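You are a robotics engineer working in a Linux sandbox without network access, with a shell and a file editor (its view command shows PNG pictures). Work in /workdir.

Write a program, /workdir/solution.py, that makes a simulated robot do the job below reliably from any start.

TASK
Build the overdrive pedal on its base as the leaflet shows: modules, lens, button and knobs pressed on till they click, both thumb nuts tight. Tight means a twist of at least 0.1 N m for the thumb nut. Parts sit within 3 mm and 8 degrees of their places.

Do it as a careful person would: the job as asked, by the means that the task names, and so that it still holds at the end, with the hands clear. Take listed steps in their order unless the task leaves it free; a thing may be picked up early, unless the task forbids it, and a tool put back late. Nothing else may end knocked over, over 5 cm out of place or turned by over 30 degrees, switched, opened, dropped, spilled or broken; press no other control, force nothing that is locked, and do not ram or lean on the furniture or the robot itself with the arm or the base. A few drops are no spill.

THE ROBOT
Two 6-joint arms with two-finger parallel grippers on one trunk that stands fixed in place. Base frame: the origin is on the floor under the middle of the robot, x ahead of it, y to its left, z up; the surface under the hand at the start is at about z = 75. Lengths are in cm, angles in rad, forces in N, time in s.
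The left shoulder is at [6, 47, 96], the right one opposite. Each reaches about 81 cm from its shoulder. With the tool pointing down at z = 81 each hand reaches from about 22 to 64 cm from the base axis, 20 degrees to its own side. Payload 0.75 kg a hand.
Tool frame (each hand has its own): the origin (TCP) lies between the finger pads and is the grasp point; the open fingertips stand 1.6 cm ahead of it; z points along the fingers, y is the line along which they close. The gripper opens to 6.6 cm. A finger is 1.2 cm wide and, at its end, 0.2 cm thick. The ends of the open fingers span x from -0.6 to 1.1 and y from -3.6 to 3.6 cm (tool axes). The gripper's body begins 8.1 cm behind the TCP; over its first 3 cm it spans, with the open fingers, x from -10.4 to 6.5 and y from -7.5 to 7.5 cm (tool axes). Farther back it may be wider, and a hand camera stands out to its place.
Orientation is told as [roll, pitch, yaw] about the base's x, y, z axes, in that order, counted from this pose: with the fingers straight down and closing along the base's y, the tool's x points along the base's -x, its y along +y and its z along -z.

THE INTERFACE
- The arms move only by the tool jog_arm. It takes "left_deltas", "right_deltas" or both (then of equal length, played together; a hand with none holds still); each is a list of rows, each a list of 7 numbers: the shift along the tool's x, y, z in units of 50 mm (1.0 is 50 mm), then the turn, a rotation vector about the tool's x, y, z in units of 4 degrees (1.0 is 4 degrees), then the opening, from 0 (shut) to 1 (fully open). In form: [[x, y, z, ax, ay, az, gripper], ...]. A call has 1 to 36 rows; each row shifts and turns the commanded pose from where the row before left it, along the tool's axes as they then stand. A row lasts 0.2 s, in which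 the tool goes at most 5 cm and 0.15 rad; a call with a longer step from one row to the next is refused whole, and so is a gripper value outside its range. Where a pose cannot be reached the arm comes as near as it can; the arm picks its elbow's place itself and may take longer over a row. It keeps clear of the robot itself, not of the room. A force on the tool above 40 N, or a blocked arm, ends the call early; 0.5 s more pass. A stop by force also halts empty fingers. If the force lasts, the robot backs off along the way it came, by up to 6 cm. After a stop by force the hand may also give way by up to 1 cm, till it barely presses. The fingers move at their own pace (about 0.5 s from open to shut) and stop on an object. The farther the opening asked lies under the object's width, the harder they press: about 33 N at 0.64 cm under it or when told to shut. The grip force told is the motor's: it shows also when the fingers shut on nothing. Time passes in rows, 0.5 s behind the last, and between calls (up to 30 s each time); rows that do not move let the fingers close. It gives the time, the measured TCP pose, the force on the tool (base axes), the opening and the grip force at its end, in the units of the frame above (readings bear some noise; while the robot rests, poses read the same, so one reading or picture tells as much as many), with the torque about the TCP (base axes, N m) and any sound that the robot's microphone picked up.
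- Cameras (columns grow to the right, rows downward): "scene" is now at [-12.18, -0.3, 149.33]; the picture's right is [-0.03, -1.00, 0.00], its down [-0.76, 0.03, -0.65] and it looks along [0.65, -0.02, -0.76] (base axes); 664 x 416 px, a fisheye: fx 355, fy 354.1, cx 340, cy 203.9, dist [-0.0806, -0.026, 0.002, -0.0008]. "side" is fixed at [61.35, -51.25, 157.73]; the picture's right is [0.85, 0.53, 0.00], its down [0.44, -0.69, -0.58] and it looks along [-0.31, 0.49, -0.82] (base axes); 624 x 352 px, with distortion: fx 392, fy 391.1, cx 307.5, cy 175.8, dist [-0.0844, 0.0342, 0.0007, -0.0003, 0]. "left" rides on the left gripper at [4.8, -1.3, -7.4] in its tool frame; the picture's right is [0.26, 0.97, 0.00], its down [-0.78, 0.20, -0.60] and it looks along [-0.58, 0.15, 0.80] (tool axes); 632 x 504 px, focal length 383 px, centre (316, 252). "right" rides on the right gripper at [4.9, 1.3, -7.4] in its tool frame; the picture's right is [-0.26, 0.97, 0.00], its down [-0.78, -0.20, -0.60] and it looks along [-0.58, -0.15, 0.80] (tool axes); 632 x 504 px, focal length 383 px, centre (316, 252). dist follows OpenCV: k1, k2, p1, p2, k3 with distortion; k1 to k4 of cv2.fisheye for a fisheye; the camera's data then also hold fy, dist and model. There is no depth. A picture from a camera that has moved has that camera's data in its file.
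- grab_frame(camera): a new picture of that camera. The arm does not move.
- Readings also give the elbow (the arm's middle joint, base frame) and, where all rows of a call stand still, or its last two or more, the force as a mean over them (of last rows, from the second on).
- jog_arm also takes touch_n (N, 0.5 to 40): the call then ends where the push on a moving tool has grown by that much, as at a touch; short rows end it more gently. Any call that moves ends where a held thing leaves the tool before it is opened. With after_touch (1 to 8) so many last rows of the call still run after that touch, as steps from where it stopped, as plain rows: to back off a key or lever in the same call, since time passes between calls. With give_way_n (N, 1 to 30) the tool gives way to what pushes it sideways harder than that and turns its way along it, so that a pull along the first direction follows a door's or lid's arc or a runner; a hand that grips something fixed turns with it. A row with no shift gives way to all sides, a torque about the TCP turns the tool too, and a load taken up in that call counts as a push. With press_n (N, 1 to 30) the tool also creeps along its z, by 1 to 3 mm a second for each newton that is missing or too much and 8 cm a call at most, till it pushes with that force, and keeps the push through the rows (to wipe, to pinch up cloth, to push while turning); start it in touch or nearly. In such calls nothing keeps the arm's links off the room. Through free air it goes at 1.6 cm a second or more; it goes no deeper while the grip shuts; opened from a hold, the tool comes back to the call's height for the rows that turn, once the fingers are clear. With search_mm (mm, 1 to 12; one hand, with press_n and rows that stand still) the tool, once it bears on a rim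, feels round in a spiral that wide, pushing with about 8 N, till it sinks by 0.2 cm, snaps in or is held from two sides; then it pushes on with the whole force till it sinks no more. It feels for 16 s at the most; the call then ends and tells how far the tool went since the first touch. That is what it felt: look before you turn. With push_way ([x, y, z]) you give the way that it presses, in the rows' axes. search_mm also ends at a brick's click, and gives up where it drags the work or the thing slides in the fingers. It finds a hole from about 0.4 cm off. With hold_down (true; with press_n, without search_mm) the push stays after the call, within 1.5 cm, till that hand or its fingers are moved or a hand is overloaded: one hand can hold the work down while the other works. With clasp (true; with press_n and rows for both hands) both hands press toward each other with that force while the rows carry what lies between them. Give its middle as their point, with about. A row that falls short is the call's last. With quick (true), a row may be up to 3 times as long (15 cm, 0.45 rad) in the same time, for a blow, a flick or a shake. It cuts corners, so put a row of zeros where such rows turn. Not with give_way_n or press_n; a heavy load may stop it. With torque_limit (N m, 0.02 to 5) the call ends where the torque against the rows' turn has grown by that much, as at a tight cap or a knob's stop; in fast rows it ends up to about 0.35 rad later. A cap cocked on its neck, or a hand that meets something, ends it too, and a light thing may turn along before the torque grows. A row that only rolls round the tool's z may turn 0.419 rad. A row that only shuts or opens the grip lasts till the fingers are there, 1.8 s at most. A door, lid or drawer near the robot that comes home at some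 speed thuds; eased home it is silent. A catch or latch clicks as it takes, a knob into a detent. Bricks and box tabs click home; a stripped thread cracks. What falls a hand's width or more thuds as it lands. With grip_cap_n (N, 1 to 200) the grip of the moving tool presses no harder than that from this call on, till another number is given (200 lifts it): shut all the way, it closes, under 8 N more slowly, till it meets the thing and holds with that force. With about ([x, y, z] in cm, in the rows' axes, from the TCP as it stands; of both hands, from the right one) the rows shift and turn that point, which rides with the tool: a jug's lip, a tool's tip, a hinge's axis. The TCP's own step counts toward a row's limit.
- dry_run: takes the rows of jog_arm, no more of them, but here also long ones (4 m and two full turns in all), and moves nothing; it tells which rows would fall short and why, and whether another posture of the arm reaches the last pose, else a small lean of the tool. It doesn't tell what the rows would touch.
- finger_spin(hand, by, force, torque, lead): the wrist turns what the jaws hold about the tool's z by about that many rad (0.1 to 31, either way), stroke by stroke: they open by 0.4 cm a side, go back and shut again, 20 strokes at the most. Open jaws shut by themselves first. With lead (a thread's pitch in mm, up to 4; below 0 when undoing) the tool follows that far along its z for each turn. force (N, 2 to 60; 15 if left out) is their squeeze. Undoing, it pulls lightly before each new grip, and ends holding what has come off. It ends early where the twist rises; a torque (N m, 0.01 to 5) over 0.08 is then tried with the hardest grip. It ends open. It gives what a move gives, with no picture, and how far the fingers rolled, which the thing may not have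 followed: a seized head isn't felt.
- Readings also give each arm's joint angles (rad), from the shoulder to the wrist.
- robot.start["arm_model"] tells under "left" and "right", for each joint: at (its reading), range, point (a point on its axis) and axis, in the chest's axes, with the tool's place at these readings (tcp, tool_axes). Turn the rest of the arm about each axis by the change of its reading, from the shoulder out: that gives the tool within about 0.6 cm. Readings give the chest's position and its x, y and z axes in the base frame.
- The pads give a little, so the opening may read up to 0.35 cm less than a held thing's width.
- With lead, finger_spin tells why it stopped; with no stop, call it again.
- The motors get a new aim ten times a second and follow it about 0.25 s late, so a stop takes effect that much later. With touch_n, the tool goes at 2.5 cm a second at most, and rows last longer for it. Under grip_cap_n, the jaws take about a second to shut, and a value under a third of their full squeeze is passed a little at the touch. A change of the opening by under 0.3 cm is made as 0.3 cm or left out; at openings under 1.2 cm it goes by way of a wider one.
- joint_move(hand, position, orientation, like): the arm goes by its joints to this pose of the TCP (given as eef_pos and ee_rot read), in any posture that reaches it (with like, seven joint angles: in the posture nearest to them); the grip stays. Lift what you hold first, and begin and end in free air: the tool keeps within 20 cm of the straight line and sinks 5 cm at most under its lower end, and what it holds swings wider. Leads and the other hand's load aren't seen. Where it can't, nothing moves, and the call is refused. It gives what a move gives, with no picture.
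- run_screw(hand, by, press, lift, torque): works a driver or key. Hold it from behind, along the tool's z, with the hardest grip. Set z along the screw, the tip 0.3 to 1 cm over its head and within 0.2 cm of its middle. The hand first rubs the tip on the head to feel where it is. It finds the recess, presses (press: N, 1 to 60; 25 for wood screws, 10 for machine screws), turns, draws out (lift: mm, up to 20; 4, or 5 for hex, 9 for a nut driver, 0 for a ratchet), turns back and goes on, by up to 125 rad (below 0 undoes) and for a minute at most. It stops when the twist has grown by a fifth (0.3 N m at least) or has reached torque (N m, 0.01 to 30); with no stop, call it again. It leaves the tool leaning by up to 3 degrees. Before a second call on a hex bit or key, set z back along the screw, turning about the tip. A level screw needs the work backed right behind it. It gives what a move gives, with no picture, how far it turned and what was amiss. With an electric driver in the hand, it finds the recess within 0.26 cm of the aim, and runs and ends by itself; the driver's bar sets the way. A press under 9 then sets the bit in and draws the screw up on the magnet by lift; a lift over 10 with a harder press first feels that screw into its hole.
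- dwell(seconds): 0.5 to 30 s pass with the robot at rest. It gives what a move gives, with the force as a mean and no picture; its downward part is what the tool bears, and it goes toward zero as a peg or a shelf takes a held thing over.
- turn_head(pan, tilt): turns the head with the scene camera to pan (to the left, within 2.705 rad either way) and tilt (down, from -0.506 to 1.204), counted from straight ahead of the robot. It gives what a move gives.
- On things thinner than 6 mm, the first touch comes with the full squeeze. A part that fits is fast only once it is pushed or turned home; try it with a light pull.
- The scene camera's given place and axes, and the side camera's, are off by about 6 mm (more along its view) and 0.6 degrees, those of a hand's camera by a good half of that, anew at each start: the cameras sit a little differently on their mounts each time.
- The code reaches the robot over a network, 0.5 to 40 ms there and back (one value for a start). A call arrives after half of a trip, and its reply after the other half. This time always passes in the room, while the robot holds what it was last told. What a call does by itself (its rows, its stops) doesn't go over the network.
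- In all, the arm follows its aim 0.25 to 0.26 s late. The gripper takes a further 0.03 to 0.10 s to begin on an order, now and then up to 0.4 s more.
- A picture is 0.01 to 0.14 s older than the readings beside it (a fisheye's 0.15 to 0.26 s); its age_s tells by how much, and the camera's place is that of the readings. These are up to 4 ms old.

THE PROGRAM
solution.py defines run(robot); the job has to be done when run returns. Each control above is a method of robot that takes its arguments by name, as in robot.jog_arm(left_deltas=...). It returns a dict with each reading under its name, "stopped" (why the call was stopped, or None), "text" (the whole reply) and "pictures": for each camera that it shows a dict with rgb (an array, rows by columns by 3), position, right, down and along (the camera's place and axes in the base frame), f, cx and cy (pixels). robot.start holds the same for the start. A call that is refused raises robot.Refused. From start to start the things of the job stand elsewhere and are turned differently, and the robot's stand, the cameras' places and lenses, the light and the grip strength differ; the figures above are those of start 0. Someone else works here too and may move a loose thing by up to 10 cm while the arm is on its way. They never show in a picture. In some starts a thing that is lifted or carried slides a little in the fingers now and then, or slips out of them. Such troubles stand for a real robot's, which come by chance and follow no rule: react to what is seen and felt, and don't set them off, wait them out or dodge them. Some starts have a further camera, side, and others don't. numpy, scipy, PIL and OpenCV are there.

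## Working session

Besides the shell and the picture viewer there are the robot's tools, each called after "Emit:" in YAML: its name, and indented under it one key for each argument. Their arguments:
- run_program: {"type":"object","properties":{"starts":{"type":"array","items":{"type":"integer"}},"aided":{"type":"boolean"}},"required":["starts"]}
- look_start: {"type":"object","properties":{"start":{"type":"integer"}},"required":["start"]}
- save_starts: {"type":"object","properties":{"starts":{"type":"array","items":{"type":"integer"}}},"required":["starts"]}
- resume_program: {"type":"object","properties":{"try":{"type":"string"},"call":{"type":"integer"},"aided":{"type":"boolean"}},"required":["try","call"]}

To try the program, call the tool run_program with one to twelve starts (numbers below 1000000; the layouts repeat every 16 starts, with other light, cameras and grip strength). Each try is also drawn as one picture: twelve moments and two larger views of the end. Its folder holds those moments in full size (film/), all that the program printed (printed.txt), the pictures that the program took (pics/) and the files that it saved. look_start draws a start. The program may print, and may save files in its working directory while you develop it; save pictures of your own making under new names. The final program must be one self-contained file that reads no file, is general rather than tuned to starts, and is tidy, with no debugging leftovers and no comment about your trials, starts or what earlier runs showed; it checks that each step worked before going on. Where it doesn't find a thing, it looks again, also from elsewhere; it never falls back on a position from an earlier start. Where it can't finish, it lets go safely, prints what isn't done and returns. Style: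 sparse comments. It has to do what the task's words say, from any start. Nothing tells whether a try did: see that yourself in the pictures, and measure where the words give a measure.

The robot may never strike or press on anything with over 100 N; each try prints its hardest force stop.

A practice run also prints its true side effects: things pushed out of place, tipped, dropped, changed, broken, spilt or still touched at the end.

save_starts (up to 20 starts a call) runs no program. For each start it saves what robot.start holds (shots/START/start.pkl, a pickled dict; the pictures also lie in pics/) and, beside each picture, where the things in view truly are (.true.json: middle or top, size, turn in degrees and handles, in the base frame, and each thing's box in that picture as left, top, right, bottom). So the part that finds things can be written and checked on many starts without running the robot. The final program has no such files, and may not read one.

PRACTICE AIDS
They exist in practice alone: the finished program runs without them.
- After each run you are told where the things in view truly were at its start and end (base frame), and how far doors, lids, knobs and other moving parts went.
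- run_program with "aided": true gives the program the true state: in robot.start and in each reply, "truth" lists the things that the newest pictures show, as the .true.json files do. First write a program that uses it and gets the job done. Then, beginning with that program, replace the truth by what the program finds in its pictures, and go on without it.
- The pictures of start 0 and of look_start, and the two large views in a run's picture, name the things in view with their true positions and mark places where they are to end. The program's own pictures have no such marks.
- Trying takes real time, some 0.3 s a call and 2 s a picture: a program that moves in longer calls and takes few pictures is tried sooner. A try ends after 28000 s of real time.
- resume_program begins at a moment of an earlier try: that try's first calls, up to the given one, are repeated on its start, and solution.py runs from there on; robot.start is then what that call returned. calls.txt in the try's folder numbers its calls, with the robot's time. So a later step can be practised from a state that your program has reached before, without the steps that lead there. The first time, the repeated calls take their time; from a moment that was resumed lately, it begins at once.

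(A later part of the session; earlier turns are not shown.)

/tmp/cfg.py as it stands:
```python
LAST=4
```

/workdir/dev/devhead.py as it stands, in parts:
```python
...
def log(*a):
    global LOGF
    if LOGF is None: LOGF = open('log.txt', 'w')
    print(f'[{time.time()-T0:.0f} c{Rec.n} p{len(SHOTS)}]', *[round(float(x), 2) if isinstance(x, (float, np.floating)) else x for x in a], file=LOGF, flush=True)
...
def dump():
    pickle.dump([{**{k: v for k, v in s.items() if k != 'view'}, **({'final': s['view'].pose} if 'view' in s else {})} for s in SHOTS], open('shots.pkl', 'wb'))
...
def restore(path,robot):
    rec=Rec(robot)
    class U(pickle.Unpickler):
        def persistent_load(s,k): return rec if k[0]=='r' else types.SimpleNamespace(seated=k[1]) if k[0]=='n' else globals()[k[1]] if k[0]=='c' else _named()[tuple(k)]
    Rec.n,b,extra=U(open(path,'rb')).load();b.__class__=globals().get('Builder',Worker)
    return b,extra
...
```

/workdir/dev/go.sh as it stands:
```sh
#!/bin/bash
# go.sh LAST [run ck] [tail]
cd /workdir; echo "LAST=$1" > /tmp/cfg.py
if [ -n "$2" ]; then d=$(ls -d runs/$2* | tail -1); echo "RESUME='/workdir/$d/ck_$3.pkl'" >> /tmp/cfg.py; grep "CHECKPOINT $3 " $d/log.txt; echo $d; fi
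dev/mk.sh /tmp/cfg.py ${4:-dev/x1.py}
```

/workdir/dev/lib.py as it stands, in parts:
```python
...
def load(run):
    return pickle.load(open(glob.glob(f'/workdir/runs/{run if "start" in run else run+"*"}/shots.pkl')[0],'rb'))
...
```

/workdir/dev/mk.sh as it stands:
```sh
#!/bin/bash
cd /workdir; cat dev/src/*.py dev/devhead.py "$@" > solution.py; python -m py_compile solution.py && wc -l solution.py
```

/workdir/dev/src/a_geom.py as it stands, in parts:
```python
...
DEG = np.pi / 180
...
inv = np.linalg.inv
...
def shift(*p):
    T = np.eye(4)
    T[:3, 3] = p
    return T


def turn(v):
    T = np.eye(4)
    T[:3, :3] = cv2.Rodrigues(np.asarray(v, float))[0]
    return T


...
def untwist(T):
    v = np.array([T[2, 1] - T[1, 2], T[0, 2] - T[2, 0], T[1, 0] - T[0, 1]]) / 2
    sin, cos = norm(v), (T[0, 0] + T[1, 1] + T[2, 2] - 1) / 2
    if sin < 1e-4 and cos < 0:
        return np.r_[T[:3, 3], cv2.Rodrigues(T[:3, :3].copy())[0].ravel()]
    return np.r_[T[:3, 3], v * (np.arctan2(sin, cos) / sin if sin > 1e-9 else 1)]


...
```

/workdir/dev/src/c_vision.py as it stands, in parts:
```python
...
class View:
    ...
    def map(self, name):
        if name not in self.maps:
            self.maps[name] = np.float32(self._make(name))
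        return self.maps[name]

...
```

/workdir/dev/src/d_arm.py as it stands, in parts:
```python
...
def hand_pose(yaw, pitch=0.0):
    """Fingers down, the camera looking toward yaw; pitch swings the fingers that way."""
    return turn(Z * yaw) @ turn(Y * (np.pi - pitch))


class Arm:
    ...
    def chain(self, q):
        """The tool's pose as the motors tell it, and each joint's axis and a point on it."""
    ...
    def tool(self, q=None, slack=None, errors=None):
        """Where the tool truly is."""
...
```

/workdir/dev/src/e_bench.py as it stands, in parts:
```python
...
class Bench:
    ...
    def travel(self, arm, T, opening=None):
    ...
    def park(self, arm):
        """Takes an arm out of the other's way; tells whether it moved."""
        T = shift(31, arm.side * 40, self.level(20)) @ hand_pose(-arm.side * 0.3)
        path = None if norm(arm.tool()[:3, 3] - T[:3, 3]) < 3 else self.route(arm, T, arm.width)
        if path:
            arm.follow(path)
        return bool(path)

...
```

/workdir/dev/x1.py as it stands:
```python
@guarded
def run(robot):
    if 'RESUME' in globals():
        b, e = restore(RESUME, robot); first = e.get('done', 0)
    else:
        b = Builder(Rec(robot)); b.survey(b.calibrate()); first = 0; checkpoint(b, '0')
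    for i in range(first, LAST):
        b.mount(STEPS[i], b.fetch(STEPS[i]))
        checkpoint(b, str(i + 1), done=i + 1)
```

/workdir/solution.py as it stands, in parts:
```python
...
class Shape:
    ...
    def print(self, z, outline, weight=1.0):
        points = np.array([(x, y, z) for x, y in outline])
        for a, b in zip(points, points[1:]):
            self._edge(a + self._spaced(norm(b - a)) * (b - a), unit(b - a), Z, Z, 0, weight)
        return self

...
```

View /workdir/start0/pics/000_scene.png

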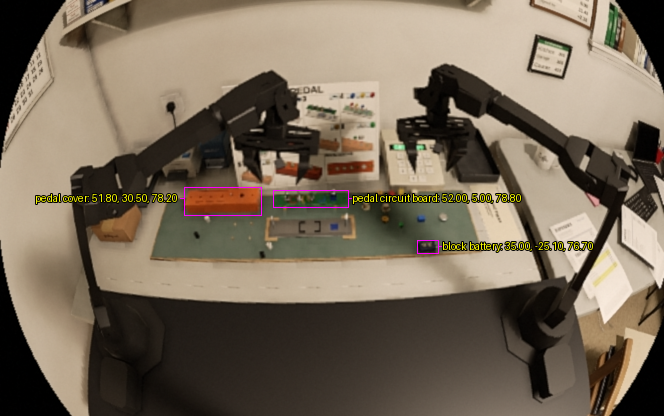

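```bash
cd /workdir; W=220 dev/L 021 | tail -70; ls runs/021_start0; cat shots/0/pics/000_scene.true.json | head -c 2500
```

```text
[215 c122 p53] above [-0.37 1.45 -0.45 0.33 0.13 -0.11] ('T', [42.7, 14.6, 82.6], 104.0, 1) [ -1.58 -7.18 -11.11 -4.67 2.52 0.3 ] [4.78 9.53 4.94 1.97 2.96 2.89]
[219 c125 p54] locate [0.76 0.89] [ 49. 152.] moved [ 0.28 -0.68 0.43] hold [ 0. 0. -0.01 0. 0.01 0. ]
[219 c125 p54] above [-0.35 0.09 0.5 0.09 0.14 0.24] ('T', [42.7, 14.5, 82.7], 104.0, 1) [-1.69 -7.27 -8.07 -4.1 2.88 -0.23] [4.74 9.56 4.38 2.19 1.53 2.69]
[222 c127 p55] locate [0.78 0.9 ] [ 49. 140.] moved [ 0.29 -0.02 0.4 ] hold [-0. 0. 0. 0.01 0. 0. ]
[222 c127 p55] PECK [0. 0.] [-0.46 0.74 -3.3 0.36 0.36 0.26] ('T', [42.7, 14.5, 82.1], 104.0, 1) [-0.8 -0.3 0.9]
[223 c128 p55] lower [-0.63 0.8 40.48 -0.07 0.03 -0.18] [ 0.4 -0.3 0.5]
[227 c129 p55] lower [ 0.45 -0.72 35.8 -0.24 -0.18 -0.09] [-1.3 2. 0.4]
[230 c130 p55] lower [ 0.48 0.35 29.56 -0.12 -0.27 -0.15] [-0.1 0.5 0.8]
[233 c131 p55] lower [ 0.77 -0.52 25.27 -0.16 -0.09 -0.1 ] [-1.1 2.6 1.4]
[237 c132 p55] lower [ 0.48 -0.28 18.05 -0.04 0.01 -0.09] [ 0.4 -0.1 0.9]
[241 c133 p55] lower [ 0.47 -0.25 12.47 -0.05 -0.09 -0.11] [-0.5 -0.6 0.9]
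[244 c134 p55] lower [-0.41 0.49 5.46 -0.03 -0.01 -0.08] [-0.6 0.5 0.8]
[248 c135 p55] lower [ 0.21 -0.27 2. -0.24 -0.09 -0.04] [-0.8 1.6 1.2]
[251 c136 p55] lower [ 0.18 -0.24 1.87 -0.21 -0.1 -0.06] [-1.3 0.5 0.8]
[252 c137 p56] locate [0.74 0.77] [ 38. 142.] moved [-0.44 -0.1 -0.54] hold [ 0.01 0.02 0. 0.01 -0.09 0. ]
[252 c137 p56] down [-0.26 -0.33 1.33 -0.37 -0.07 -0.01] ('T', [42.7, 14.4, 77.4], 104.0, 1) [-1.3 0.5 0.8]
[256 c140 p57] DONE long spacer ('T', [42.7, 14.4, 77.3], 104.0, 0)
[256 c140 p57] CHECKPOINT 1 call 140
[256 c140 p57] move long spacer left final 1.23 (40.1,36.5) yaw -1 pitch 15 st 30.8 -> (42.1,-4.6) yaw -60 pitch 15 st 57.8 w 1.2 open 2.4 hold [0.36 0. 1. ]
[259 c142 p58] sight long spacer 1.02 [ 0.99 -0.88 0.17 -0.1 -0.08 -0. ] 0.15
[260 c144 p59] sight long spacer 1.01 [ 0.5 0.33 0.08 -0.17 -0.03 -0. ] 0.15
[266 c151 p59] at grip [ 0.5 0.36 -0.25 0.15 -0.21 -0. ]
[267 c152 p59] gripped 1.12 1.2 33.5 [ 0.52 0.49 -0.34 0.18 -0.21 -0.02]
[269 c154 p60] gauge long spacer 0.78 50.1 [-0.15 0.13 -0.56 0.1 -0.28 -0.03] width 1.12
[275 c156 p61] locate [0.78 0.85] [ 49. 184.] moved [0.29 0.41 1.5 ] hold [-0.08 -0.04 0.14 -0.11 0.33 0.03]
[275 c156 p61] near [ 0.47 1.5 12. 0.53 -0.65 0.57] ('T', [42.8, -4.4, 83.7], 66.0, 0)
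[277 c158 p62] locate [0.77 0.88] [ 49. 167.] moved [-0.58 -0.51 0.3 ] hold [-0.01 -0. 0.01 -0.01 0.04 0. ]
[277 c158 p62] near [ 1.51 3.17 3.34 0.56 -0.51 0.53] ('T', [42.9, -4.2, 82.9], 66.0, 0)
[282 c162 p63] locate [0.78 0.87] [ 48. 167.] moved [-0.12 0.25 0.35] hold [ 0.02 0.02 -0.01 -0.04 0.1 0.01]
[282 c162 p63] above [ 1.1 0.95 -1.6 0.33 -0.27 0.01] ('T', [42.8, -4.5, 82.5], 66.0, 0) [ -2.49 -4.2 -11.35 -4.53 5.78 4.84] [ 4.36 10.39 4. 4. 2.02 6.4 ]
[294 c167 p64] locate [0.75 0.88] [ 48. 174.] moved [ 0.35 0.29 -0.07] hold [ 0. 0.02 -0.01 -0.03 0.02 0.01]
[294 c167 p64] above [-0.57 0.82 -1.01 0.28 0.05 0.08] ('T', [42.7, -4.5, 82.6], 66.0, 1) [ -1.5 -6.48 -13.05 -2.41 5.55 0.69] [ 4.26 11.25 4.37 4. 1.93 5.56]
[300 c172 p65] locate [0.79 0.86] [ 48. 179.] moved [ 0.21 -0.08 0.2 ] hold [-0.03 -0.02 0.02 -0.01 -0. 0. ]
[300 c172 p65] above [ 2.59 -1.4 4.53 -0.35 -0.53 0.28] ('T', [43.0, -4.7, 83.2], 66.0, 1) [-1.76 -6.48 -9.95 -0.67 3.6 -1.89] [ 4.35 11.25 4. 2.75 2.67 4.65]
[305 c176 p66] locate [0.79 0.88] [ 47. 169.] moved [-0.01 -0.58 0.31] hold [-0.04 -0. 0.07 -0. -0.04 0. ]
[305 c176 p66] above [-0.62 0.65 -5.13 0.1 0.19 0.1 ] ('T', [42.6, -4.5, 82.2], 66.0, 1) [-1.33 -9.65 -9.43 -0.01 7.23 -0.98] [ 4.51 11.52 4.19 2.99 1.3 4.07]
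[309 c178 p67] locate [0.79 0.74] [ 47. 171.] moved [-0.03 -0.29 -0.22] hold [-0.01 0.01 0.03 -0. 0.01 0. ]
[309 c178 p67] PECK [0. 0.] [-0.88 0.93 -4.03 0.33 0.24 -0.09] ('T', [42.6, -4.4, 82.2], 66.0, 1) [-2. 3.1 -0.8]
[313 c179 p67] lower [-1.28 0.77 40.42 0.13 0.26 -0.24] [-1.4 1.3 1.7]
[317 c180 p67] lower [-0.71 0.98 32.12 0.2 0.06 0.22] [ 0.5 -1.4 1.5]
[320 c181 p67] lower [-0.51 0.66 25.5 0.16 0.1 0.02] [ 0. -0.1 1.2]
[322 c182 p67] lower [-0.64 1.03 18.87 0.17 0.09 0.09] [ 0.5 -0.1 0.9]
[327 c183 p67] lower [ 0.22 -1.06 13.48 -0.05 0.1 -0.05] [-0.9 1.1 0.6]
[330 c184 p67] lower [-0.41 0.28 5.02 0.29 0.31 -0.04] [0.3 0.2 0.8]
[333 c185 p67] lower [-0.57 0.31 0.34 0.09 0.1 0.08] [ 1.1 -1.4 6.3]
[333 c186 p68] locate [0.75 0.68] [ 37. 188.] moved [ 0.45 0.17 -0.53] hold [ 0.03 0.03 0.06 -0. -0.09 0. ]
[333 c186 p68] down [-0.12 0.48 -0.19 0. 0.07 0.02] ('T', [42.6, -4.4, 77.4], 66.0, 1) [ 1.1 -1.4 6.3]
[337 c189 p69] DONE long spacer ('T', [42.6, -4.4, 77.3], 66.0, 0)
[337 c189 p69] CHECKPOINT 2 call 189
[337 c189 p69] move battery right final 1.67 (34.2,-25.0) yaw 94 pitch 23 st 32.2 -> (42.1,5.0) yaw 90 pitch 23 st 57.2 w 2.6 open 3.8 hold [ 0.58 -0. 1.36]
[340 c191 p70] sight battery 0.94 [ 1.57 0.8 0.04 -0.51 -0.17 0.14] 0.05
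[342 c193 p71] sight battery 0.92 [-0.13 0.36 -0. -0.25 -0.23 -0.06] 0.05
[348 c199 p71] at grip [ 0.1 0.24 0.13 0.19 0.05 -0.02]
[349 c200 p71] gripped 2.5 2.6 32.4 [ 0.2 0.73 0.06 0.43 -0.08 -0.02]
[353 c202 p72] gauge battery 0.7 255.23 [ 0.28 -0.43 -0.53 0.41 0.59 0.12] width 2.5
[356 c203 p72] < jog_arm {} None right hand out of reach, approached as far as the arm can: row 11 (row 11: the arm would meet the other arm; short by 1.0 cm and 0.0 rad)
[356 c203 p72] Traceback (most recent call last):
 File "solution.py", line 1777, in run
 try: f(robot)
 ~^^^^^^^
 File "solution.py", line 1796, in run
 b.mount(STEPS[i], b.fetch(STEPS[i]))
 ~~~~~~~^^^^^^^^^^^^^^^^^^^^^^^^^^^^^
 File "solution.py", line 1698, in mount
 self.travel(arm, shift(0, 0, entry + 1.2) @ target @ inv(arm.hold))
 ~~~~~~~~~~~^^^^^^^^^^^^^^^^^^^^^^^^^^^^^^^^^^^^^^^^^^^^^^^^^^^^^^^^
 File "solution.py", line 1015, in travel
 raise Trouble(f"the {arm.name} arm was stopped on its way")
<run_path>.Trouble: the right arm was stopped on its way

calls.txt
ck_0.pkl
ck_1.pkl
ck_2.pkl
film
film.png
log.txt
pics
printed.txt
shots.pkl
solution.py
{"time_s": 0.0, "things": [{"name": "block battery", "centre": [35.0, -25.1, 76.7], "size": [4.8, 2.6, 1.7], "yaw": -85.0, "tilt": 0, "foot_top_z": [75.9, 77.6], "box": [417, 240, 438, 253]}, {"name": "long spacer", "centre": [34.1, 17.0, 76.8], "size": [1.2, 1.2, 1.9], "yaw": 104.0, "tilt": 0, "foot_top_z": [75.9, 77.8]}, {"name": "long spacer", "centre": [40.4, 36.5, 76.8], "size": [1.2, 1.2, 1.9], "yaw": 125.0, "tilt": 0, "foot_top_z": [75.9, 77.8]}, {"name": "pedal circuit board", "centre": [52.0, 5.0, 78.8], "size": [20.6, 4.6, 3.8], "yaw": -90.0, "tilt": 0, "foot_top_z": [76.9, 80.7], "box": [273, 190, 348, 207]}, {"name": "short spacer", "centre": [37.0, 15.4, 76.7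], "size": [1.2, 1.2, 1.6], "yaw": -59.0, "tilt": 0, "foot_top_z": [75.9, 77.5]}, {"name": "short spacer", "centre": [46.1, 34.3, 76.7], "size": [1.2, 1.2, 1.6], "yaw": -54.0, "tilt": 0, "foot_top_z": [75.9, 77.5]}, {"name": "pedal cover", "centre": [51.8, 30.5, 78.2], "size": [22.0, 5.8, 4.5], "yaw": -90.0, "tilt": 0, "foot_top_z": [75.9, 80.4], "box": [184, 187, 261, 215]}, {"name": "tone module", "centre": [53.4, -18.2, 76.5], "size": [1.2, 2.0, 1.4], "yaw": 93.0, "tilt": 90, "foot_top_z": [75.9, 77.1]}, {"name": "tone module", "centre": [53.8, -21.0, 76.6], "size": [1.2, 2.0, 1.4], "yaw": -96.0, "tilt": 0, "foot_top_z": [75.9, 77.3]}, {"name": "tone module", "centre": [44.3, -25.2, 76.5], "size": [1.2, 2.0, 1.4], "yaw": 1.0, "tilt": 90, "foot_top_z": [75.9, 77.1]}, {"name": "thumb nut", "centre": [44.2, -15.0, 76.5], "size": [1.7, 1.6, 1.3], "yaw": -47.0, "tilt": 0, "foot_top_z": [75.9, 77.2]}, {"name": "thumb nut", "centre": [53.7, -14.7, 76.5], "size": [1.7, 1.6, 1.3], "yaw": 18.0, "tilt": 0, "foot_top_z": [75.9, 77.2]}, {"name": "lamp lens", "centre": [42.5, -19.2, 76.4], "size": [1.2, 1.2, 1.1], "yaw": -23.0, "tilt": 0, "foot_top_z": [75.9, 77.0]}, {"name": "foot button", "centre": [44.3, -31.6, 76.5], "size": [2.3, 2.3, 1.2], "yaw": 173.0, "tilt": 0, "foot_top_z": [75.9, 77.1]}, {"name": "pedal knob", "centre": [49.5, -10.4, 76.8], "size": [2.2, 2.1, 1.8], "yaw": 159.0, "tilt": 0, "foot_top_z": [75.9, 77.7]}, {"name": "pedal knob", "centre": [48.5, -15.8, 76.8], "size": [2.2, 2.1, 1.8], "yaw": 88.0, "tilt": 0, "foot_top_z": [75.9, 77.7]}]}
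```

```bash
cd /workdir; ls runs pics dev | head -120; ls runs/001*/pics runs/002*/pics runs/003*/pics 2>/dev/null | head -60
```

```text
dev:
L
an1.py
an2.py
an3.py
ba.py
base0.py
base1.py
big.pkl
devhead.py
dimfit.py
fit_base.py
fit_big.py
fit_finger.py
fit_small.py
go.sh
kfit.py
kfit2.py
kfit3.py
kin.py
lib.py
mk.sh
mont.py
ortho.py
poses.pkl
shots.py
show.py
src
t_crop.py
t_find.py
t_plan.py
t_scene.py
t_sweep.py
v.py
vote.py
x1.py
x2.py
x3.py
x_survey.py

pics:
m.png
m2.png
m_left.png
m_scene.png

runs:
002_start0
003_start0
004_start0
004_start2
005_start0
006_start0
007_start0
008_start0
009_start0
010_start0
011_start0
012_start1
012_start11
012_start2
012_start5
013_start0
014_start0
015_start0
016_start0
017_start0
018_start0
019_start0
020_start0
021_start0
runs/002_start0/pics:
000_left.json
000_left.png
000_right.json
000_right.png
000_scene.json
000_scene.png
000_side.json
000_side.png
003_left.json
003_left.png
005_left.json
005_left.png
008_left.json
008_left.png
010_left.json
010_left.png
012_left.json
012_left.png
014_left.json
014_left.png
017_left.json
017_left.png
019_left.json
019_left.png
021_left.json
021_left.png
023_left.json
023_left.png
026_left.json
026_left.png
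028_left.json
028_left.png
030_left.json
030_left.png
032_left.json
032_left.png
034_left.json
034_left.png
037_left.json
037_left.png
039_left.json
039_left.png
041_right.json
041_right.png
044_right.json
044_right.png
046_right.json
046_right.png
048_right.json
048_right.png

runs/003_start0/pics:
000_left.json
000_left.png
000_right.json
000_right.png
000_scene.json
000_scene.png
000_side.json
```

```bash
cd /workdir; python dev/mont.py /tmp/a.png 6 0.35 1 runs/002_start0/pics/0{03,05,08,10,12,14,17,19,21,23,26,28,30,32,34,37,39}_left.png; cat dev/mont.py
```

```text
import cv2,numpy as np,sys
# usage: mont.py out cols scale rot files...
out,cols,sc,rot=sys.argv[1],int(sys.argv[2]),float(sys.argv[3]),int(sys.argv[4])
ims=[]
for f in sys.argv[5:]:
    i=cv2.imread(f)
    if rot: i=cv2.rotate(i,cv2.ROTATE_180)
    i=cv2.resize(i,None,fx=sc,fy=sc,interpolation=cv2.INTER_CUBIC if sc>1 else cv2.INTER_AREA)
    cv2.putText(i,f.split('/')[-1][:-4],(3,14),0,0.5,(0,255,255),1)
    ims.append(i)
h=max(i.shape[0] for i in ims);w=max(i.shape[1] for i in ims)
ims=[cv2.copyMakeBorder(i,0,h-i.shape[0],0,w-i.shape[1],0) for i in ims]
while len(ims)%cols: ims.append(ims[0]*0)
cv2.imwrite(out,np.vstack([np.hstack(ims[r:r+cols]) for r in range(0,len(ims),cols)]))
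```

View /tmp/a.png

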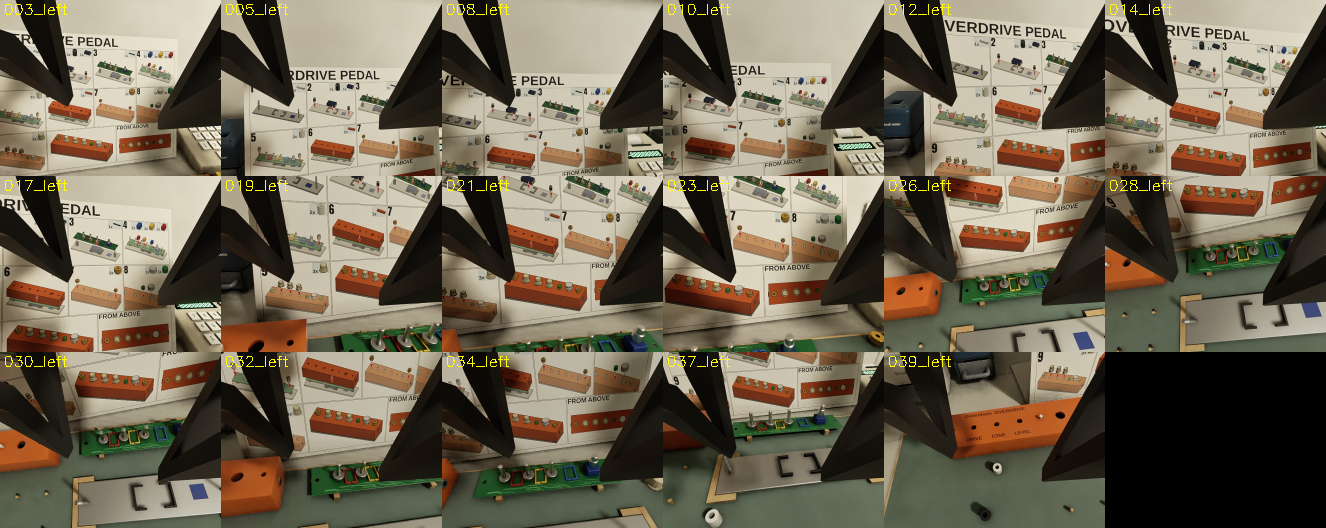

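```bash
cd /workdir; python - <<'E'
import cv2,numpy as np
r=lambda n:cv2.rotate(cv2.imread(f'runs/002_start0/pics/{n}_left.png'),cv2.ROTATE_180)
a=cv2.resize(r('010')[200:480,20:580],None,fx=2.3,fy=2.3,interpolation=cv2.INTER_CUBIC)
b=cv2.resize(r('028')[0:200,40:600],None,fx=2.3,fy=2.3,interpolation=cv2.INTER_CUBIC)
cv2.imwrite('/tmp/a.png',np.vstack([a,b]))
E
```

```text
(no output)
```

View /tmp/a.png

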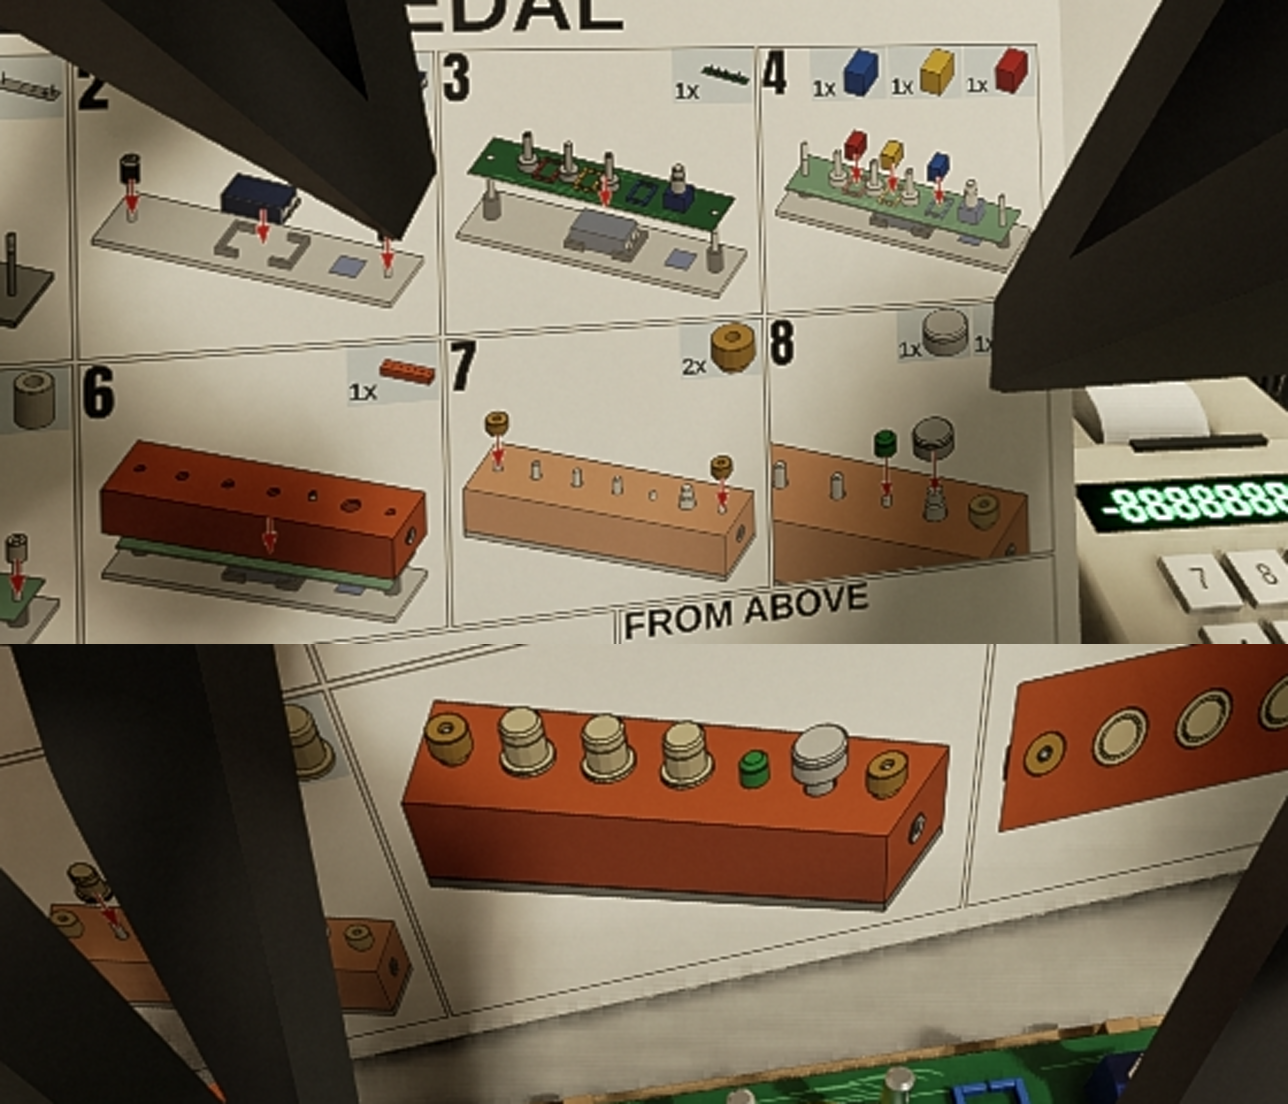

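```bash
cd /workdir; cat dev/x2.py dev/x3.py; tail -30 runs/019_start0/log.txt | cut -c1-200; tail -22 runs/020_start0/log.txt | cut -c1-200
```

```text
@guarded
def run(robot):
    b, _ = restore('/workdir/runs/013_start0/ck_survey.pkl', robot)
    arm = b.arms[0]; rec = []
    b.travel(arm, b.viewpoint(arm, b.base.pose[:3, 3] + Y * 5, 15, hand_pose(-60 * DEG, 5 * DEG), 22 * DEG), 6.6)
    def shot(tag):
        v = b.look(arm); ok = b.anchor(arm, v, False); arm.trim = np.eye(4)
        rec.append(dict(tag=tag, q=arm.q, aim=arm.aim, slack=arm.slack, true=v.pose @ inv(arm.mount), ok=ok, force=arm.force, torque=arm.reply['left_ft_torque'], raw=arm.reply['left_joint angles']))
    shot('start'); q0 = arm.q.copy()
    for j in (0, 1, 2):
        for k in (1, 2, 3, 4, 5, 4, 3, 2, 1, 0, -1, -2, -1, 0):
            q = arm.q.copy(); q[j] = q0[j] + k * 0.0015
            arm.follow([q]); shot(j)
    T0 = arm.tool(); rng = np.random.default_rng(0)
    for i in range(30):
        arm.line(shift(*rng.normal(0, .12, 2), 0.9 - 0.3 * (i % 6)) @ T0, 0.3); shot('c')
    pickle.dump((rec, arm.errors), open('rec.pkl', 'wb'))
REC = []
def jm(arm, a):
    T = arm.chain(a)[0]; R = T @ turn(-Y * np.pi)
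    rot = [np.arctan2(R[2, 1], R[2, 2]), -np.arcsin(R[2, 0]), np.arctan2(R[1, 0], R[0, 0])]
    c = arm.reply['clock']
    arm.read(arm.robot.joint_move(hand=arm.name, position=[float(v) for v in T[:3, 3]], orientation=[float(v) for v in rot], like=[float(v) for v in np.insert(a, 2, 0)]))
    arm.aim = a
    if len(REC) < 3: log(arm.reply['clock'] - c, (a - arm.q) * 1e3, arm.reply['text'][-300:])
@guarded
def run(robot):
    b, e = restore('/workdir/runs/016_start0/ck_held.pkl', robot)
    arm = b.arms[0]
    arm.line(shift(0, 0, 3) @ arm.tool())
    SAG = np.array([1, -6, -3, 0, 0, 0]) * 1e-3; FR = np.array([5, 11, 7, 3, 3, 4]) * 1e-3
    arm.send([arm.q + SAG])
    P0 = arm.chain(arm.q)[0]; rng = np.random.default_rng(0)
    for i in range(64):
        mode = i // 4 % 2
        T = shift(*rng.normal(0, 0.1, 2), -0.3 * (i % 4)) @ P0
        q0 = arm.q; q = arm.refine(T, q0, lambda q: arm.chain(q)[0])
        side = np.where(abs(q - q0) > 4e-4, np.sign(q - q0), 0)
        peak = q + SAG + side * FR
        jm(arm, peak)
        REC.append(dict(mode=mode, q0=q0, q=q, peak=peak, got=arm.q, miss=gap(T, arm.chain(arm.q)[0]), F=arm.force))
        if mode == 1: jm(arm, arm.q + SAG); REC[-1]['after'] = arm.q
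    pickle.dump(REC, open('rec.pkl', 'wb'))
right_grasp_force: 0.0
right_joint angles: [0.26, -0.29, 0.0, 2.19, 0.019, 1.176, -0.026]
right_elbow: [3.21, -47.7, 126.5]
chest position: [0.02, -0.0, 95.99]
chest axes: [[1.0, 0.0, 0.0], [0.0, 1.0, 0.0], [0.0, 0.0, 1.0]]
head pan, tilt: [-0.035, 0.867]
[5 c126 p0] 0.8 [ -4.9  -28.42   0.48   2.05  -4.57  -5.04] : [-0.01, 0.03, 0.01]
right_grip_width: 6.59
right_grasp_force: 0.1
right_joint angles: [0.26, -0.29, 0.0, 2.19, 0.019, 1.176, -0.026]
right_elbow: [3.21, -47.7, 126.5]
chest position: [0.02, -0.0, 95.99]
chest axes: [[1.0, 0.0, 0.0], [0.0, 1.0, 0.0], [0.0, 0.0, 1.0]]
head pan, tilt: [-0.035, 0.867]
[6 c127 p0] 0.7 [  1.45 -27.96   1.73   0.43  -6.28  -3.23] : [0.02, -0.01, 0.04]
right_grip_width: 6.59
right_grasp_force: 0.0
right_joint angles: [0.26, -0.29, 0.0, 2.19, 0.019, 1.176, -0.026]
right_elbow: [3.21, -47.7, 126.5]
chest position: [0.02, -0.0, 95.99]
chest axes: [[1.0, 0.0, 0.0], [0.0, 1.0, 0.0], [0.0, 0.0, 1.0]]
head pan, tilt: [-0.035, 0.867]tail: cannot open 'runs/019_start0/log.txt' for reading: No such file or directory
```

```bash
cd /workdir; ls runs/019_start0 runs/020_start0; tail -45 runs/019_start0/solution.py | cut -c1-220; python - <<'E'
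import pickle,numpy as np
np.set_printoptions(precision=1,suppress=True,linewidth=200)
R=pickle.load(open('/workdir/runs/020_start0/rec.pkl','rb'))
for r in R[:28]: print(r['mode'],(r['q']-r['q0'])*1e3,(r['got']-r['q'])*1e3,r['miss'][:3]*10)
E
```

```text
runs/019_start0:
calls.txt
film
film.png
printed.txt
rec.pkl
shots.pkl
solution.py

runs/020_start0:
calls.txt
film
film.png
log.txt
printed.txt
rec.pkl
shots.pkl
solution.py
    d={('s',k):v for k,v in SHAPES.items()};d.update({('k',k):v for k,v in KINDS.items()});d.update({('g',k):globals()[k] for k in('BASE','RAILS','PEG')});return d
class _P(pickle.Pickler):
    def persistent_id(s,o):
        if isinstance(o,Rec): return ('r',0)
        if isinstance(o,(View,Fit,Stop)): return ('n',getattr(o,'seated',None))
        if isinstance(o,type) and o.__name__ in globals() and globals()[o.__name__] is o: return ('c',o.__name__)
        if isinstance(o,(Shape,Kind)):
            for k,v in _named().items():
                if v is o: return k
def checkpoint(b,name,**extra):
    _P(open(f'ck_{name}.pkl','wb')).dump((Rec.n,b,extra));log('CHECKPOINT',name,'call',Rec.n);dump()
def restore(path,robot):
    rec=Rec(robot)
    class U(pickle.Unpickler):
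        def persistent_load(s,k): return rec if k[0]=='r' else types.SimpleNamespace(seated=k[1]) if k[0]=='n' else globals()[k[1]] if k[0]=='c' else _named()[tuple(k)]
    Rec.n,b,extra=U(open(path,'rb')).load();b.__class__=globals().get('Builder',Worker)
    return b,extra
def truth(*names):
    return [(t['name'][-12:],t['centre'],t.get('yaw'),t.get('tilt'),t.get('foot_top_z')) for t in Rec.truth or [] if any(n in t['name'] for n in names)]
def guarded(f):
    def run(robot):
        try: f(robot)
        except Exception: log(traceback.format_exc()); print(traceback.format_exc()[-400:])
        dump(); print(round(time.time() - T0), 's')
    return run
REC = []
@guarded
def run(robot):
    b, e = restore('/workdir/runs/016_start0/ck_held.pkl', robot)
    arm = b.arms[0]
    arm.line(shift(0, 0, 3) @ arm.tool())
    SAG = np.array([0, -4.5, -1.5, 0, 0, 0]) * 1e-3; FR = np.array([5, 10, 9, 3, 3, 4]) * 1e-3
    arm.send([arm.q + SAG])
    P0 = arm.chain(arm.q)[0]; rng = np.random.default_rng(0)
    for i in range(160):
        mode = i // 4 % 4
        T = shift(*rng.normal(0, 0.1, 2), -0.3 * (i % 4)) @ P0
        q0 = arm.q; q = arm.refine(T, q0, lambda q: arm.chain(q)[0])
        side = np.where(abs(q - q0) > 4e-4, np.sign(q - q0), 0)
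        peak = q + SAG + side * FR; w = np.eye(6)[5] * 0.025
        rows = [[peak, peak, peak, q + SAG], [peak, peak + w, peak - w, peak, peak, q + SAG], [q0 + SAG + side * FR * 0.8, q + SAG, peak, peak, peak, peak, q + SAG], [peak, peak, peak]][mode]
        arm.send(rows)
        REC.append(dict(mode=mode, q0=q0, q=q, peak=peak, got=arm.q, miss=gap(T, arm.chain(arm.q)[0]), F=arm.force))
        if mode == 3: arm.send([arm.q + SAG]); REC[-1]['after'] = arm.q
    pickle.dump(REC, open('rec.pkl', 'wb'))
0 [ 0.   0.6 -1.1 -0.   0.4  0.1] [-0.2 15.9  0.4  1.3  6.7 -0.1] [-2.3  1.7 -7.9]
0 [ -0.9 -11.4   2.3  -1.1 -13.9  -1.4] [ 0.9 11.4  3.5 -5.   1.6  1. ] [-1.5  1.9 -6.7]
0 [  0.2 -11.2   6.8   5.3 -12.1  -0.6] [-0.5 11.   2.3  2.6  3.3 -0.8] [-1.9  1.3 -6. ]
0 [-2.9 -3.7 -4.3 -2.4 -8.3 -2.9] [-0.5  3.7  4.1  2.4  1.6 -1.6] [-1.6  1.1 -2.9]
1 [  6.6 -15.4 -15.7  -3.   21.2   9.3] [ 1.9 15.4 10.4 -4.8 -5.6  1.5] [ -2.6   2.2 -10.5]
1 [ -4.3 -17.7  -0.4   5.   -4.9  -4.6] [ 2.3 15.9  3.9 -0.4 -5.7 -2.5] [-1.8  0.2 -8.9]
1 [  0.5 -17.3   5.7   1.1  -2.7   3.9] [-0.5 17.2  3.1  0.1  1.4 -4.3] [-2.   2.  -9.3]
1 [ -0.4  -9.7 -14.2  -1.1  -1.3   2.3] [-0.   9.2  0.9 -3.7  0.9  0.4] [-0.6  1.4 -4.8]
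0 [ -1.8 -19.8 -18.5   4.2  27.7  -1.8] [ 1.6 18.9  7.2 -2.2 -2.6 -0. ] [ -2.8   1.9 -11.3]
0 [ -5.  -15.7  -2.2   2.4  -5.5  -3.9] [ 1.7 14.9  1.  -1.4  5.5  0.8] [-2.5  1.3 -7.6]
0 [ -1.5 -13.2   6.7   1.7 -14.9  -1.2] [ 1.6 13.   4.5  1.  -1.9 -3. ] [-2.3  0.7 -7.6]
0 [ 0.7 -8.3 -1.9 -0.8 -5.5  4.8] [-1.3  8.9  2.7  1.4  2.  -5.1] [-1.3  1.6 -5.1]
1 [ -0.4 -15.7 -22.9  -2.   25.    5.3] [ 0.5 14.3  2.5 -0.2  5.1  2.7] [-2.4  1.7 -7.7]
1 [  3.4 -12.8   4.3   1.5 -14.7   1.5] [ 0.6 13.8  2.8  0.2  3.5  0.9] [-2.3  1.5 -7.6]
1 [ -3.1 -12.1  -0.8  -1.   -9.   -3.9] [ 3.2 11.9  1.4 -4.7 -1.8  4.6] [-1.3  0.2 -6.3]
1 [-1.4 -8.5 -2.4  4.8 -0.7 -3.2] [ 1.3  8.5 -0.8 -2.8  2.9  0.8] [-0.9  0.6 -4. ]
0 [ -3.8 -19.2 -15.3   2.2  25.   -1.6] [ 2.  16.4  9.5 -0.2 -3.4 -1.5] [ -3.4   1.6 -10.7]
0 [ -2.2 -11.4  -7.7   0.4  -3.5   0.8] [ 0.6 10.2  6.7 -0.9 -4.9 -0.5] [-1.6  1.2 -6.9]
0 [ 1.3 -7.6 -0.6  1.1 -4.   1.8] [-1.1  7.5  0.1  0.9 -1.2  1.8] [-0.1  0.6 -3.7]
0 [-3.3 -3.5  3.5 -0.7 -6.2 -6.8] [ 1.6  3.7  1.5 -0.8  1.6  4.1] [-1.3  0.2 -2.2]
1 [  1.  -20.3  -4.6   0.3  17.9  -0.2] [-1.1 19.2 -2.5 -0.4  9.9 -3.1] [-1.8  2.2 -8.7]
1 [ -1.7  -8.7 -10.8   0.4 -10.    0.7] [ 1.3  7.3  4.6  0.1  1.5 -0.5] [-2.2  1.  -4.9]
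1 [ 1.9 -5.2 -4.1  0.1 -6.4  3.3] [ 0.7  5.1  4.7 -0.  -2.3  0. ] [-1.3  0.7 -3.8]
1 [-6.3 -3.4  2.   1.3 -4.7 -6.7] [ 2.5  3.7  4.7 -0.2 -1.  -0.8] [-2.   0.1 -3.1]
0 [ -0.3 -13.2 -25.1  -0.5  28.3   3.2] [ 0.1 13.9  5.1 -1.3  3.5 -3.3] [-2.5  2.3 -8.3]
0 [  5.7  -8.5  -3.9   1.5 -10.5   8.6] [ 0.   8.6  0.4  2.1  1.7 -3.7] [-1.2  0.4 -4.3]
0 [ -2.4  -9.8  12.3  -1.8 -13.    0.5] [ 0.6  9.7 10.5  1.1 -9.3  1.8] [-2.   1.1 -7.7]
0 [ 1.5 -8.5 -1.8 -0.8 -0.7 -0.4] [-0.   8.9  2.8 -4.9 -2.  -0.2] [-0.4  1.5 -5.2]
```

```bash
cd /workdir; python - <<'E'
import pickle,numpy as np
np.set_printoptions(precision=1,suppress=True,linewidth=200)
R=pickle.load(open('/workdir/runs/019_start0/rec.pkl','rb'))
for m in range(4):
    r=[x for x in R if x['mode']==m]
    d=np.array([x['got']-x['q0'] for x in r])*1e3; e=np.array([x['peak']-x['got'] for x in r])*1e3
    print('mode',m)
    for j in range(6):
        up=d[:,j]>1;dn=d[:,j]<-1
        print('  j',j,'up',up.sum(),e[up,j].mean().round(1),e[up,j].std().round(1),'dn',dn.sum(),e[dn,j].mean().round(1),e[dn,j].std().round(1))
    print('  miss sd',np.array([x['miss'][:3] for x in r]).std(0)*10,'mean',np.array([x['miss'][:3] for x in r]).mean(0)*10)
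E
sed -n 1,12p runs/021_start0/calls.txt | cut -c1-300
```

```text
mode 0
  j 0 up 13 6.4 1.7 dn 16 -3.8 1.7
  j 1 up 14 4.6 2.2 dn 10 -20.4 3.2
  j 2 up 17 2.5 4.3 dn 19 -11.9 5.1
  j 3 up 14 -4.7 3.4 dn 12 -4.4 1.3
  j 4 up 10 5.2 4.2 dn 27 -0.4 3.4
  j 5 up 17 4.3 2.8 dn 14 -1.7 2.5
  miss sd [0.9 1.  1.6] mean [-0.4  0.6 -2. ]
mode 1
  j 0 up 14 5.2 1.2 dn 15 -3.2 1.4
  j 1 up 15 3.5 1.6 dn 14 -18.0 2.5
  j 2 up 19 -1.2 5.8 dn 20 -10.1 5.5
  j 3 up 14 -4.0 2.7 dn 15 -3.5 1.2
  j 4 up 14 3.8 3.3 dn 24 0.2 3.8
  j 5 up 14 6.5 2.3 dn 19 6.5 3.6
  miss sd [1.  0.8 1.3] mean [-0.5  0.7 -2.2]
mode 2
  j 0 up 11 5.5 1.8 dn 12 -2.8 1.5
  j 1 up 14 5.0 1.9 dn 10 -18.3 2.9
  j 2 up 19 1.3 5.7 dn 17 -11.6 4.0
  j 3 up 11 -5.0 3.3 dn 11 -3.9 1.4
  j 4 up 12 3.8 6.3 dn 27 -0.2 3.4
  j 5 up 17 5.2 2.3 dn 14 1.3 3.3
  miss sd [1.1 0.9 1.5] mean [-0.3  0.5 -1.5]
mode 3
  j 0 up 15 5.4 1.6 dn 8 -2.4 1.8
  j 1 up 14 4.6 2.5 dn 14 -18.1 3.0
  j 2 up 18 0.1 5.9 dn 21 -10.3 4.0
  j 3 up 3 -3.9 2.0 dn 10 -3.6 1.0
  j 4 up 14 1.1 2.7 dn 23 -0.6 5.0
  j 5 up 18 4.1 1.9 dn 13 -0.1 3.2
  miss sd [0.8 1.1 1.6] mean [-0.7  0.7 -1.9]
1 2.6 s jog_arm
2 3.9 s jog_arm
3 3.9 s grab_frame
4 8.7 s jog_arm
5 9.6 s jog_arm
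6 9.6 s grab_frame
7 11.0 s jog_arm
8 11.9 s jog_arm
9 11.9 s grab_frame
10 13.2 s jog_arm
11 14.1 s jog_arm
12 14.2 s grab_frame
```

```bash
cd /workdir; python - <<'E'
import pickle,numpy as np
np.set_printoptions(precision=1,suppress=True,linewidth=200)
R=pickle.load(open('/workdir/runs/019_start0/rec.pkl','rb'))
for i,r in enumerate(R[:64]):
  if r['mode'] in (1,3): print(r['mode'],'want',((r['q']-r['q0'])*1e3)[[1,2,4]],'did',((r['got']-r['q0'])*1e3)[[1,2,4]],'edge',((r['peak']-r['got'])*1e3)[[1,2,4]],r['miss'][:3]*10)
print(R[0]['q0'])
E
```

```text
1 want [-16.9  -6.5  17.5] did [-13.2  -5.4  15. ] edge [-18.2 -11.5   5.5] [-0.3 -0.2 -2.1]
1 want [-2.6  7.7 -7.2] did [-0.3 11.5 -4.8] edge [-16.7   3.7  -5.4] [-1.6  0.9 -2.2]
1 want [ -2.1   6.8 -13.2] did [ -0.3  13.1 -16.6] edge [-16.3   1.1   0.4] [-1.8  0.1 -2.6]
1 want [ 5.9 -9.1 -1.5] did [  8.  -11.8  -2.8] edge [ 3.4 -7.8 -1.7] [ 0.4 -0.9 -0.3]
3 want [-11.  -14.4  28.4] did [ -6.4 -15.   32.9] edge [-19.1  -9.9  -1.5] [-0.5  1.1 -2.1]
3 want [ -3.2   9.1 -16.5] did [ -4.3  25.3 -29.2] edge [-13.5  -8.8   9.7] [-1.6  1.8 -4. ]
3 want [ 3.2 -9.1 -0.9] did [  1.8 -10.3   0.9] edge [ 6.8 -9.4 -4.9] [-0.3 -0.5  1. ]
3 want [  4.5   6.4 -15.4] did [ 5.   3.6 -9. ] edge [ 5.1 10.3 -9.3] [-0.3  0.3  0.6]
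1 want [-20.5  -2.5  18.8] did [-14.8   3.2  14.9] edge [-20.2 -16.2   6.9] [-1.5  0.4 -4.4]
1 want [  6.2 -15.9   2.2] did [  6.8 -13.6   3.9] edge [  4.9 -12.7   1.4] [-0.2  1.4 -0.9]
1 want [  2.8   2.6 -10. ] did [ 3.   7.8 -6.2] edge [ 5.3  2.3 -6.7] [-1.5  1.8 -1.5]
1 want [  1.9   1.9 -12.6] did [  3.   13.1 -15.5] edge [ 4.4 -3.7 -0.1] [-2.4  1.7 -3.6]
3 want [ -8.  -22.8  23.3] did [ -2.1 -22.8  29.2] edge [-20.4 -10.6  -2.9] [-1.5  0.8 -2.9]
3 want [ -3.4   4.9 -12.1] did [ -3.1  19.  -22.9] edge [-14.7  -6.6   7.8] [-1.6  1.5 -4. ]
3 want [  6.3 -17.6   5.9] did [  6.7 -15.6   7. ] edge [  5.1 -12.5   1.9] [-0.6  0.6 -0.7]
3 want [ 7.3 -4.7 -4.5] did [ 8.5 -4.4 -9.1] edge [  4.3 -10.8   1.6] [ 0.  -1.1 -0.6]
1 want [-12.6 -24.5  33.5] did [-10.5 -23.4  36.3] edge [-16.6 -11.6   0.1] [-0.6  0.9 -1.3]
1 want [ 5.2 -3.2 -8. ] did [  9.7  -8.  -10.1] edge [ 1.  -5.7 -0.9] [ 1.3 -0.8 -0.9]
1 want [-11.9  28.4 -14.1] did [ -4.9  32.6 -19.1] edge [-21.5   3.3   2. ] [-1.1  0.  -4.5]
1 want [-3.5  0.5 -3. ] did [-0.   8.7 -6.7] edge [-18.   -0.6   0.7] [-0.6  2.5 -4. ]
3 want [-19.8  -2.9  22.6] did [-11.7  -7.3  23.4] edge [-22.5  -6.1   2.2] [ 0.3 -0.5 -2.7]
3 want [ -2.9   6.8 -11.8] did [ 0.   3.7 -8. ] edge [-17.4  10.5  -6.8] [-0.3 -0.3 -0.5]
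3 want [  5.5  -0.9 -10.4] did [  5.4  -0.9 -10.5] edge [  5.6 -10.6  -2.9] [-0.  -0.1  0. ]
3 want [ 1.9  7.7 -9.2] did [ -0.2  16.9 -14. ] edge [ 7.5 -1.8  1.8] [-1.   1.4 -1.6]
1 want [ -7.8 -16.8  26.8] did [ -1.4 -18.2  25.5] edge [-20.9  -9.1   4.3] [ 0.3  0.1 -2.7]
1 want [-10.8  19.7 -12.6] did [ -4.5  25.7 -16.5] edge [-20.8   1.5   0.9] [-1.3  1.  -4.8]
1 want [-5.9  4.  -6.7] did [ -4.2  14.4 -13.1] edge [-16.2  -3.    3.4] [-1.2  1.8 -3.7]
1 want [  7.  -14.9   2.4] did [  9.7 -18.8   4.1] edge [ 2.8 -6.6  1.2] [ 0.4 -0.6 -0.2]
3 want [-10.8 -15.2  27.6] did [ -6.  -14.   27.9] edge [-19.4 -11.7   2.7] [-0.7  0.4 -2.7]
3 want [ 2.3 -2.9 -4.1] did [ 3.2 -2.5 -4.9] edge [  4.5 -10.9  -2.2] [ 0.4  0.5 -0.6]
3 want [ 0.8  7.4 -8.2] did [ -0.7  17.4 -14.6] edge [ 7.  -2.5  3.4] [-1.2  1.2 -2. ]
3 want [-0.3  1.9 -3.7] did [ 0.8  9.1 -9. ] edge [-5.6  0.2  2.3] [-1.1  0.7 -2.5]
[0.7 0.6 1.4 0.1 1.2 0. ]
```

```bash
cd /workdir; cat > dev/x4.py <<'E'
@guarded
def run(robot):
    b, e = restore(RESUME, robot)
    L, R = b.arms
    rng = np.random.default_rng(1); out = []
    b.park(R)
    for pose in range(2):
        if pose: b.travel(L, shift(42, 6, 88) @ hand_pose(-1.57, 0.1))
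        for k in range(16):
            yaw = rng.uniform(-0.7, 2.4); pitch = rng.uniform(0, 0.6)
            there = L.tool()
            way = turn(Z * rng.uniform(0.3, 2.0))[:3, 0]
            H = hand_pose(yaw, pitch); end = there[:3, 3] + Z * rng.uniform(0, 10) + rng.normal(0, 3, 3) * (1, 1, 0)
            poses = [R.chain(R.aim)[0]] + [shift(*end - way * d) @ H for d in np.linspace(34, 0, 35)]
            rows = [[*map(float, untwist(inv(A) @ B) / np.repeat((5, 4 * DEG), 3)), 1.0] for A, B in zip(poses, poses[1:])]
            o = robot.dry_run(right_deltas=rows)
            out.append((L.q, L.chain(L.q)[0], poses, o['text']))
            if k < 3: log(o['text'][:500])
    pickle.dump(out, open('rec.pkl', 'wb'))
E
dev/go.sh 4 021 2 dev/x4.py
```

```text
[337 c189 p69] CHECKPOINT 2 call 189
runs/021_start0
1808 solution.py
```

Emit:
resume_program:
  try: "021_start0"
  call: 189
  aided: true

```text
start 0: the program ran to its end; ended at 294 s after 34 calls; force stops 0; side effects: none; picture: runs/022_start0/film.png
truly, at the start (base frame, cm): block battery middle [35.0, -25.1, 76.7], turned -85.0 degrees; long spacer middle [34.1, 17.0, 76.8], turned 104.0 degrees; long spacer middle [40.4, 36.5, 76.8], turned 125.0 degrees; pedal circuit board middle [52.0, 5.0, 78.8], turned -90.0 degrees; short spacer middle [37.0, 15.4, 76.7], turned -59.0 degrees; short spacer middle [46.1, 34.3, 76.7], turned -54.0 degrees; pedal cover middle [51.8, 30.5, 78.2], turned -90.0 degrees; tone module middle [53.4, -18.2, 76.5], turned 93.0 degrees; tone module middle [53.8, -21.0, 76.6], turned -96.0 degrees; tone module middle [44.3, -25.2, 76.5], turned 1.0 degrees; thumb nut middle [44.2, -15.0, 76.5], turned -47.0 degrees; thumb nut middle [53.7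, -14.7, 76.5], turned 18.0 degrees; lamp lens middle [42.5, -19.2, 76.4], turned -23.0 degrees; foot button middle [44.3, -31.6, 76.5], turned 173.0 degrees; pedal knob middle [49.5, -10.4, 76.8], turned 159.0 degrees; pedal knob middle [48.5, -15.8, 76.8], turned 88.0 degrees
truly, at the end (base frame, cm): block battery middle [35.0, -25.1, 76.7], turned -85.0 degrees; long spacer middle [42.6, 14.5, 77.3], turned 104.0 degrees; long spacer middle [42.6, -4.4, 77.3], turned 66.0 degrees; pedal circuit board middle [52.0, 5.0, 78.8], turned -90.0 degrees; short spacer middle [37.0, 15.4, 76.7], turned -59.0 degrees; short spacer middle [46.1, 34.3, 76.7], turned -54.0 degrees; pedal cover middle [51.8, 30.5, 78.2], turned -90.0 degrees; tone module middle [53.4, -18.2, 76.5], turned 93.0 degrees; tone module middle [53.8, -21.0, 76.6], turned -96.0 degrees; tone module middle [44.3, -25.2, 76.5], turned 1.0 degrees; thumb nut middle [44.2, -15.0, 76.5], turned -47.0 degrees; thumb nut middle [53.7, -14.7, 76.5], turned 18.0 degrees; lamp lens middle [42.5, -19.2, 76.4], turned -23.0 degrees; foot button middle [44.3, -31.6, 76.5], turned 173.0 degrees; pedal knob middle [49.5, -10.4, 76.8], turned 159.0 degrees; pedal knob middle [48.5, -15.8, 76.8], turned 88.0 degrees
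276 s
```

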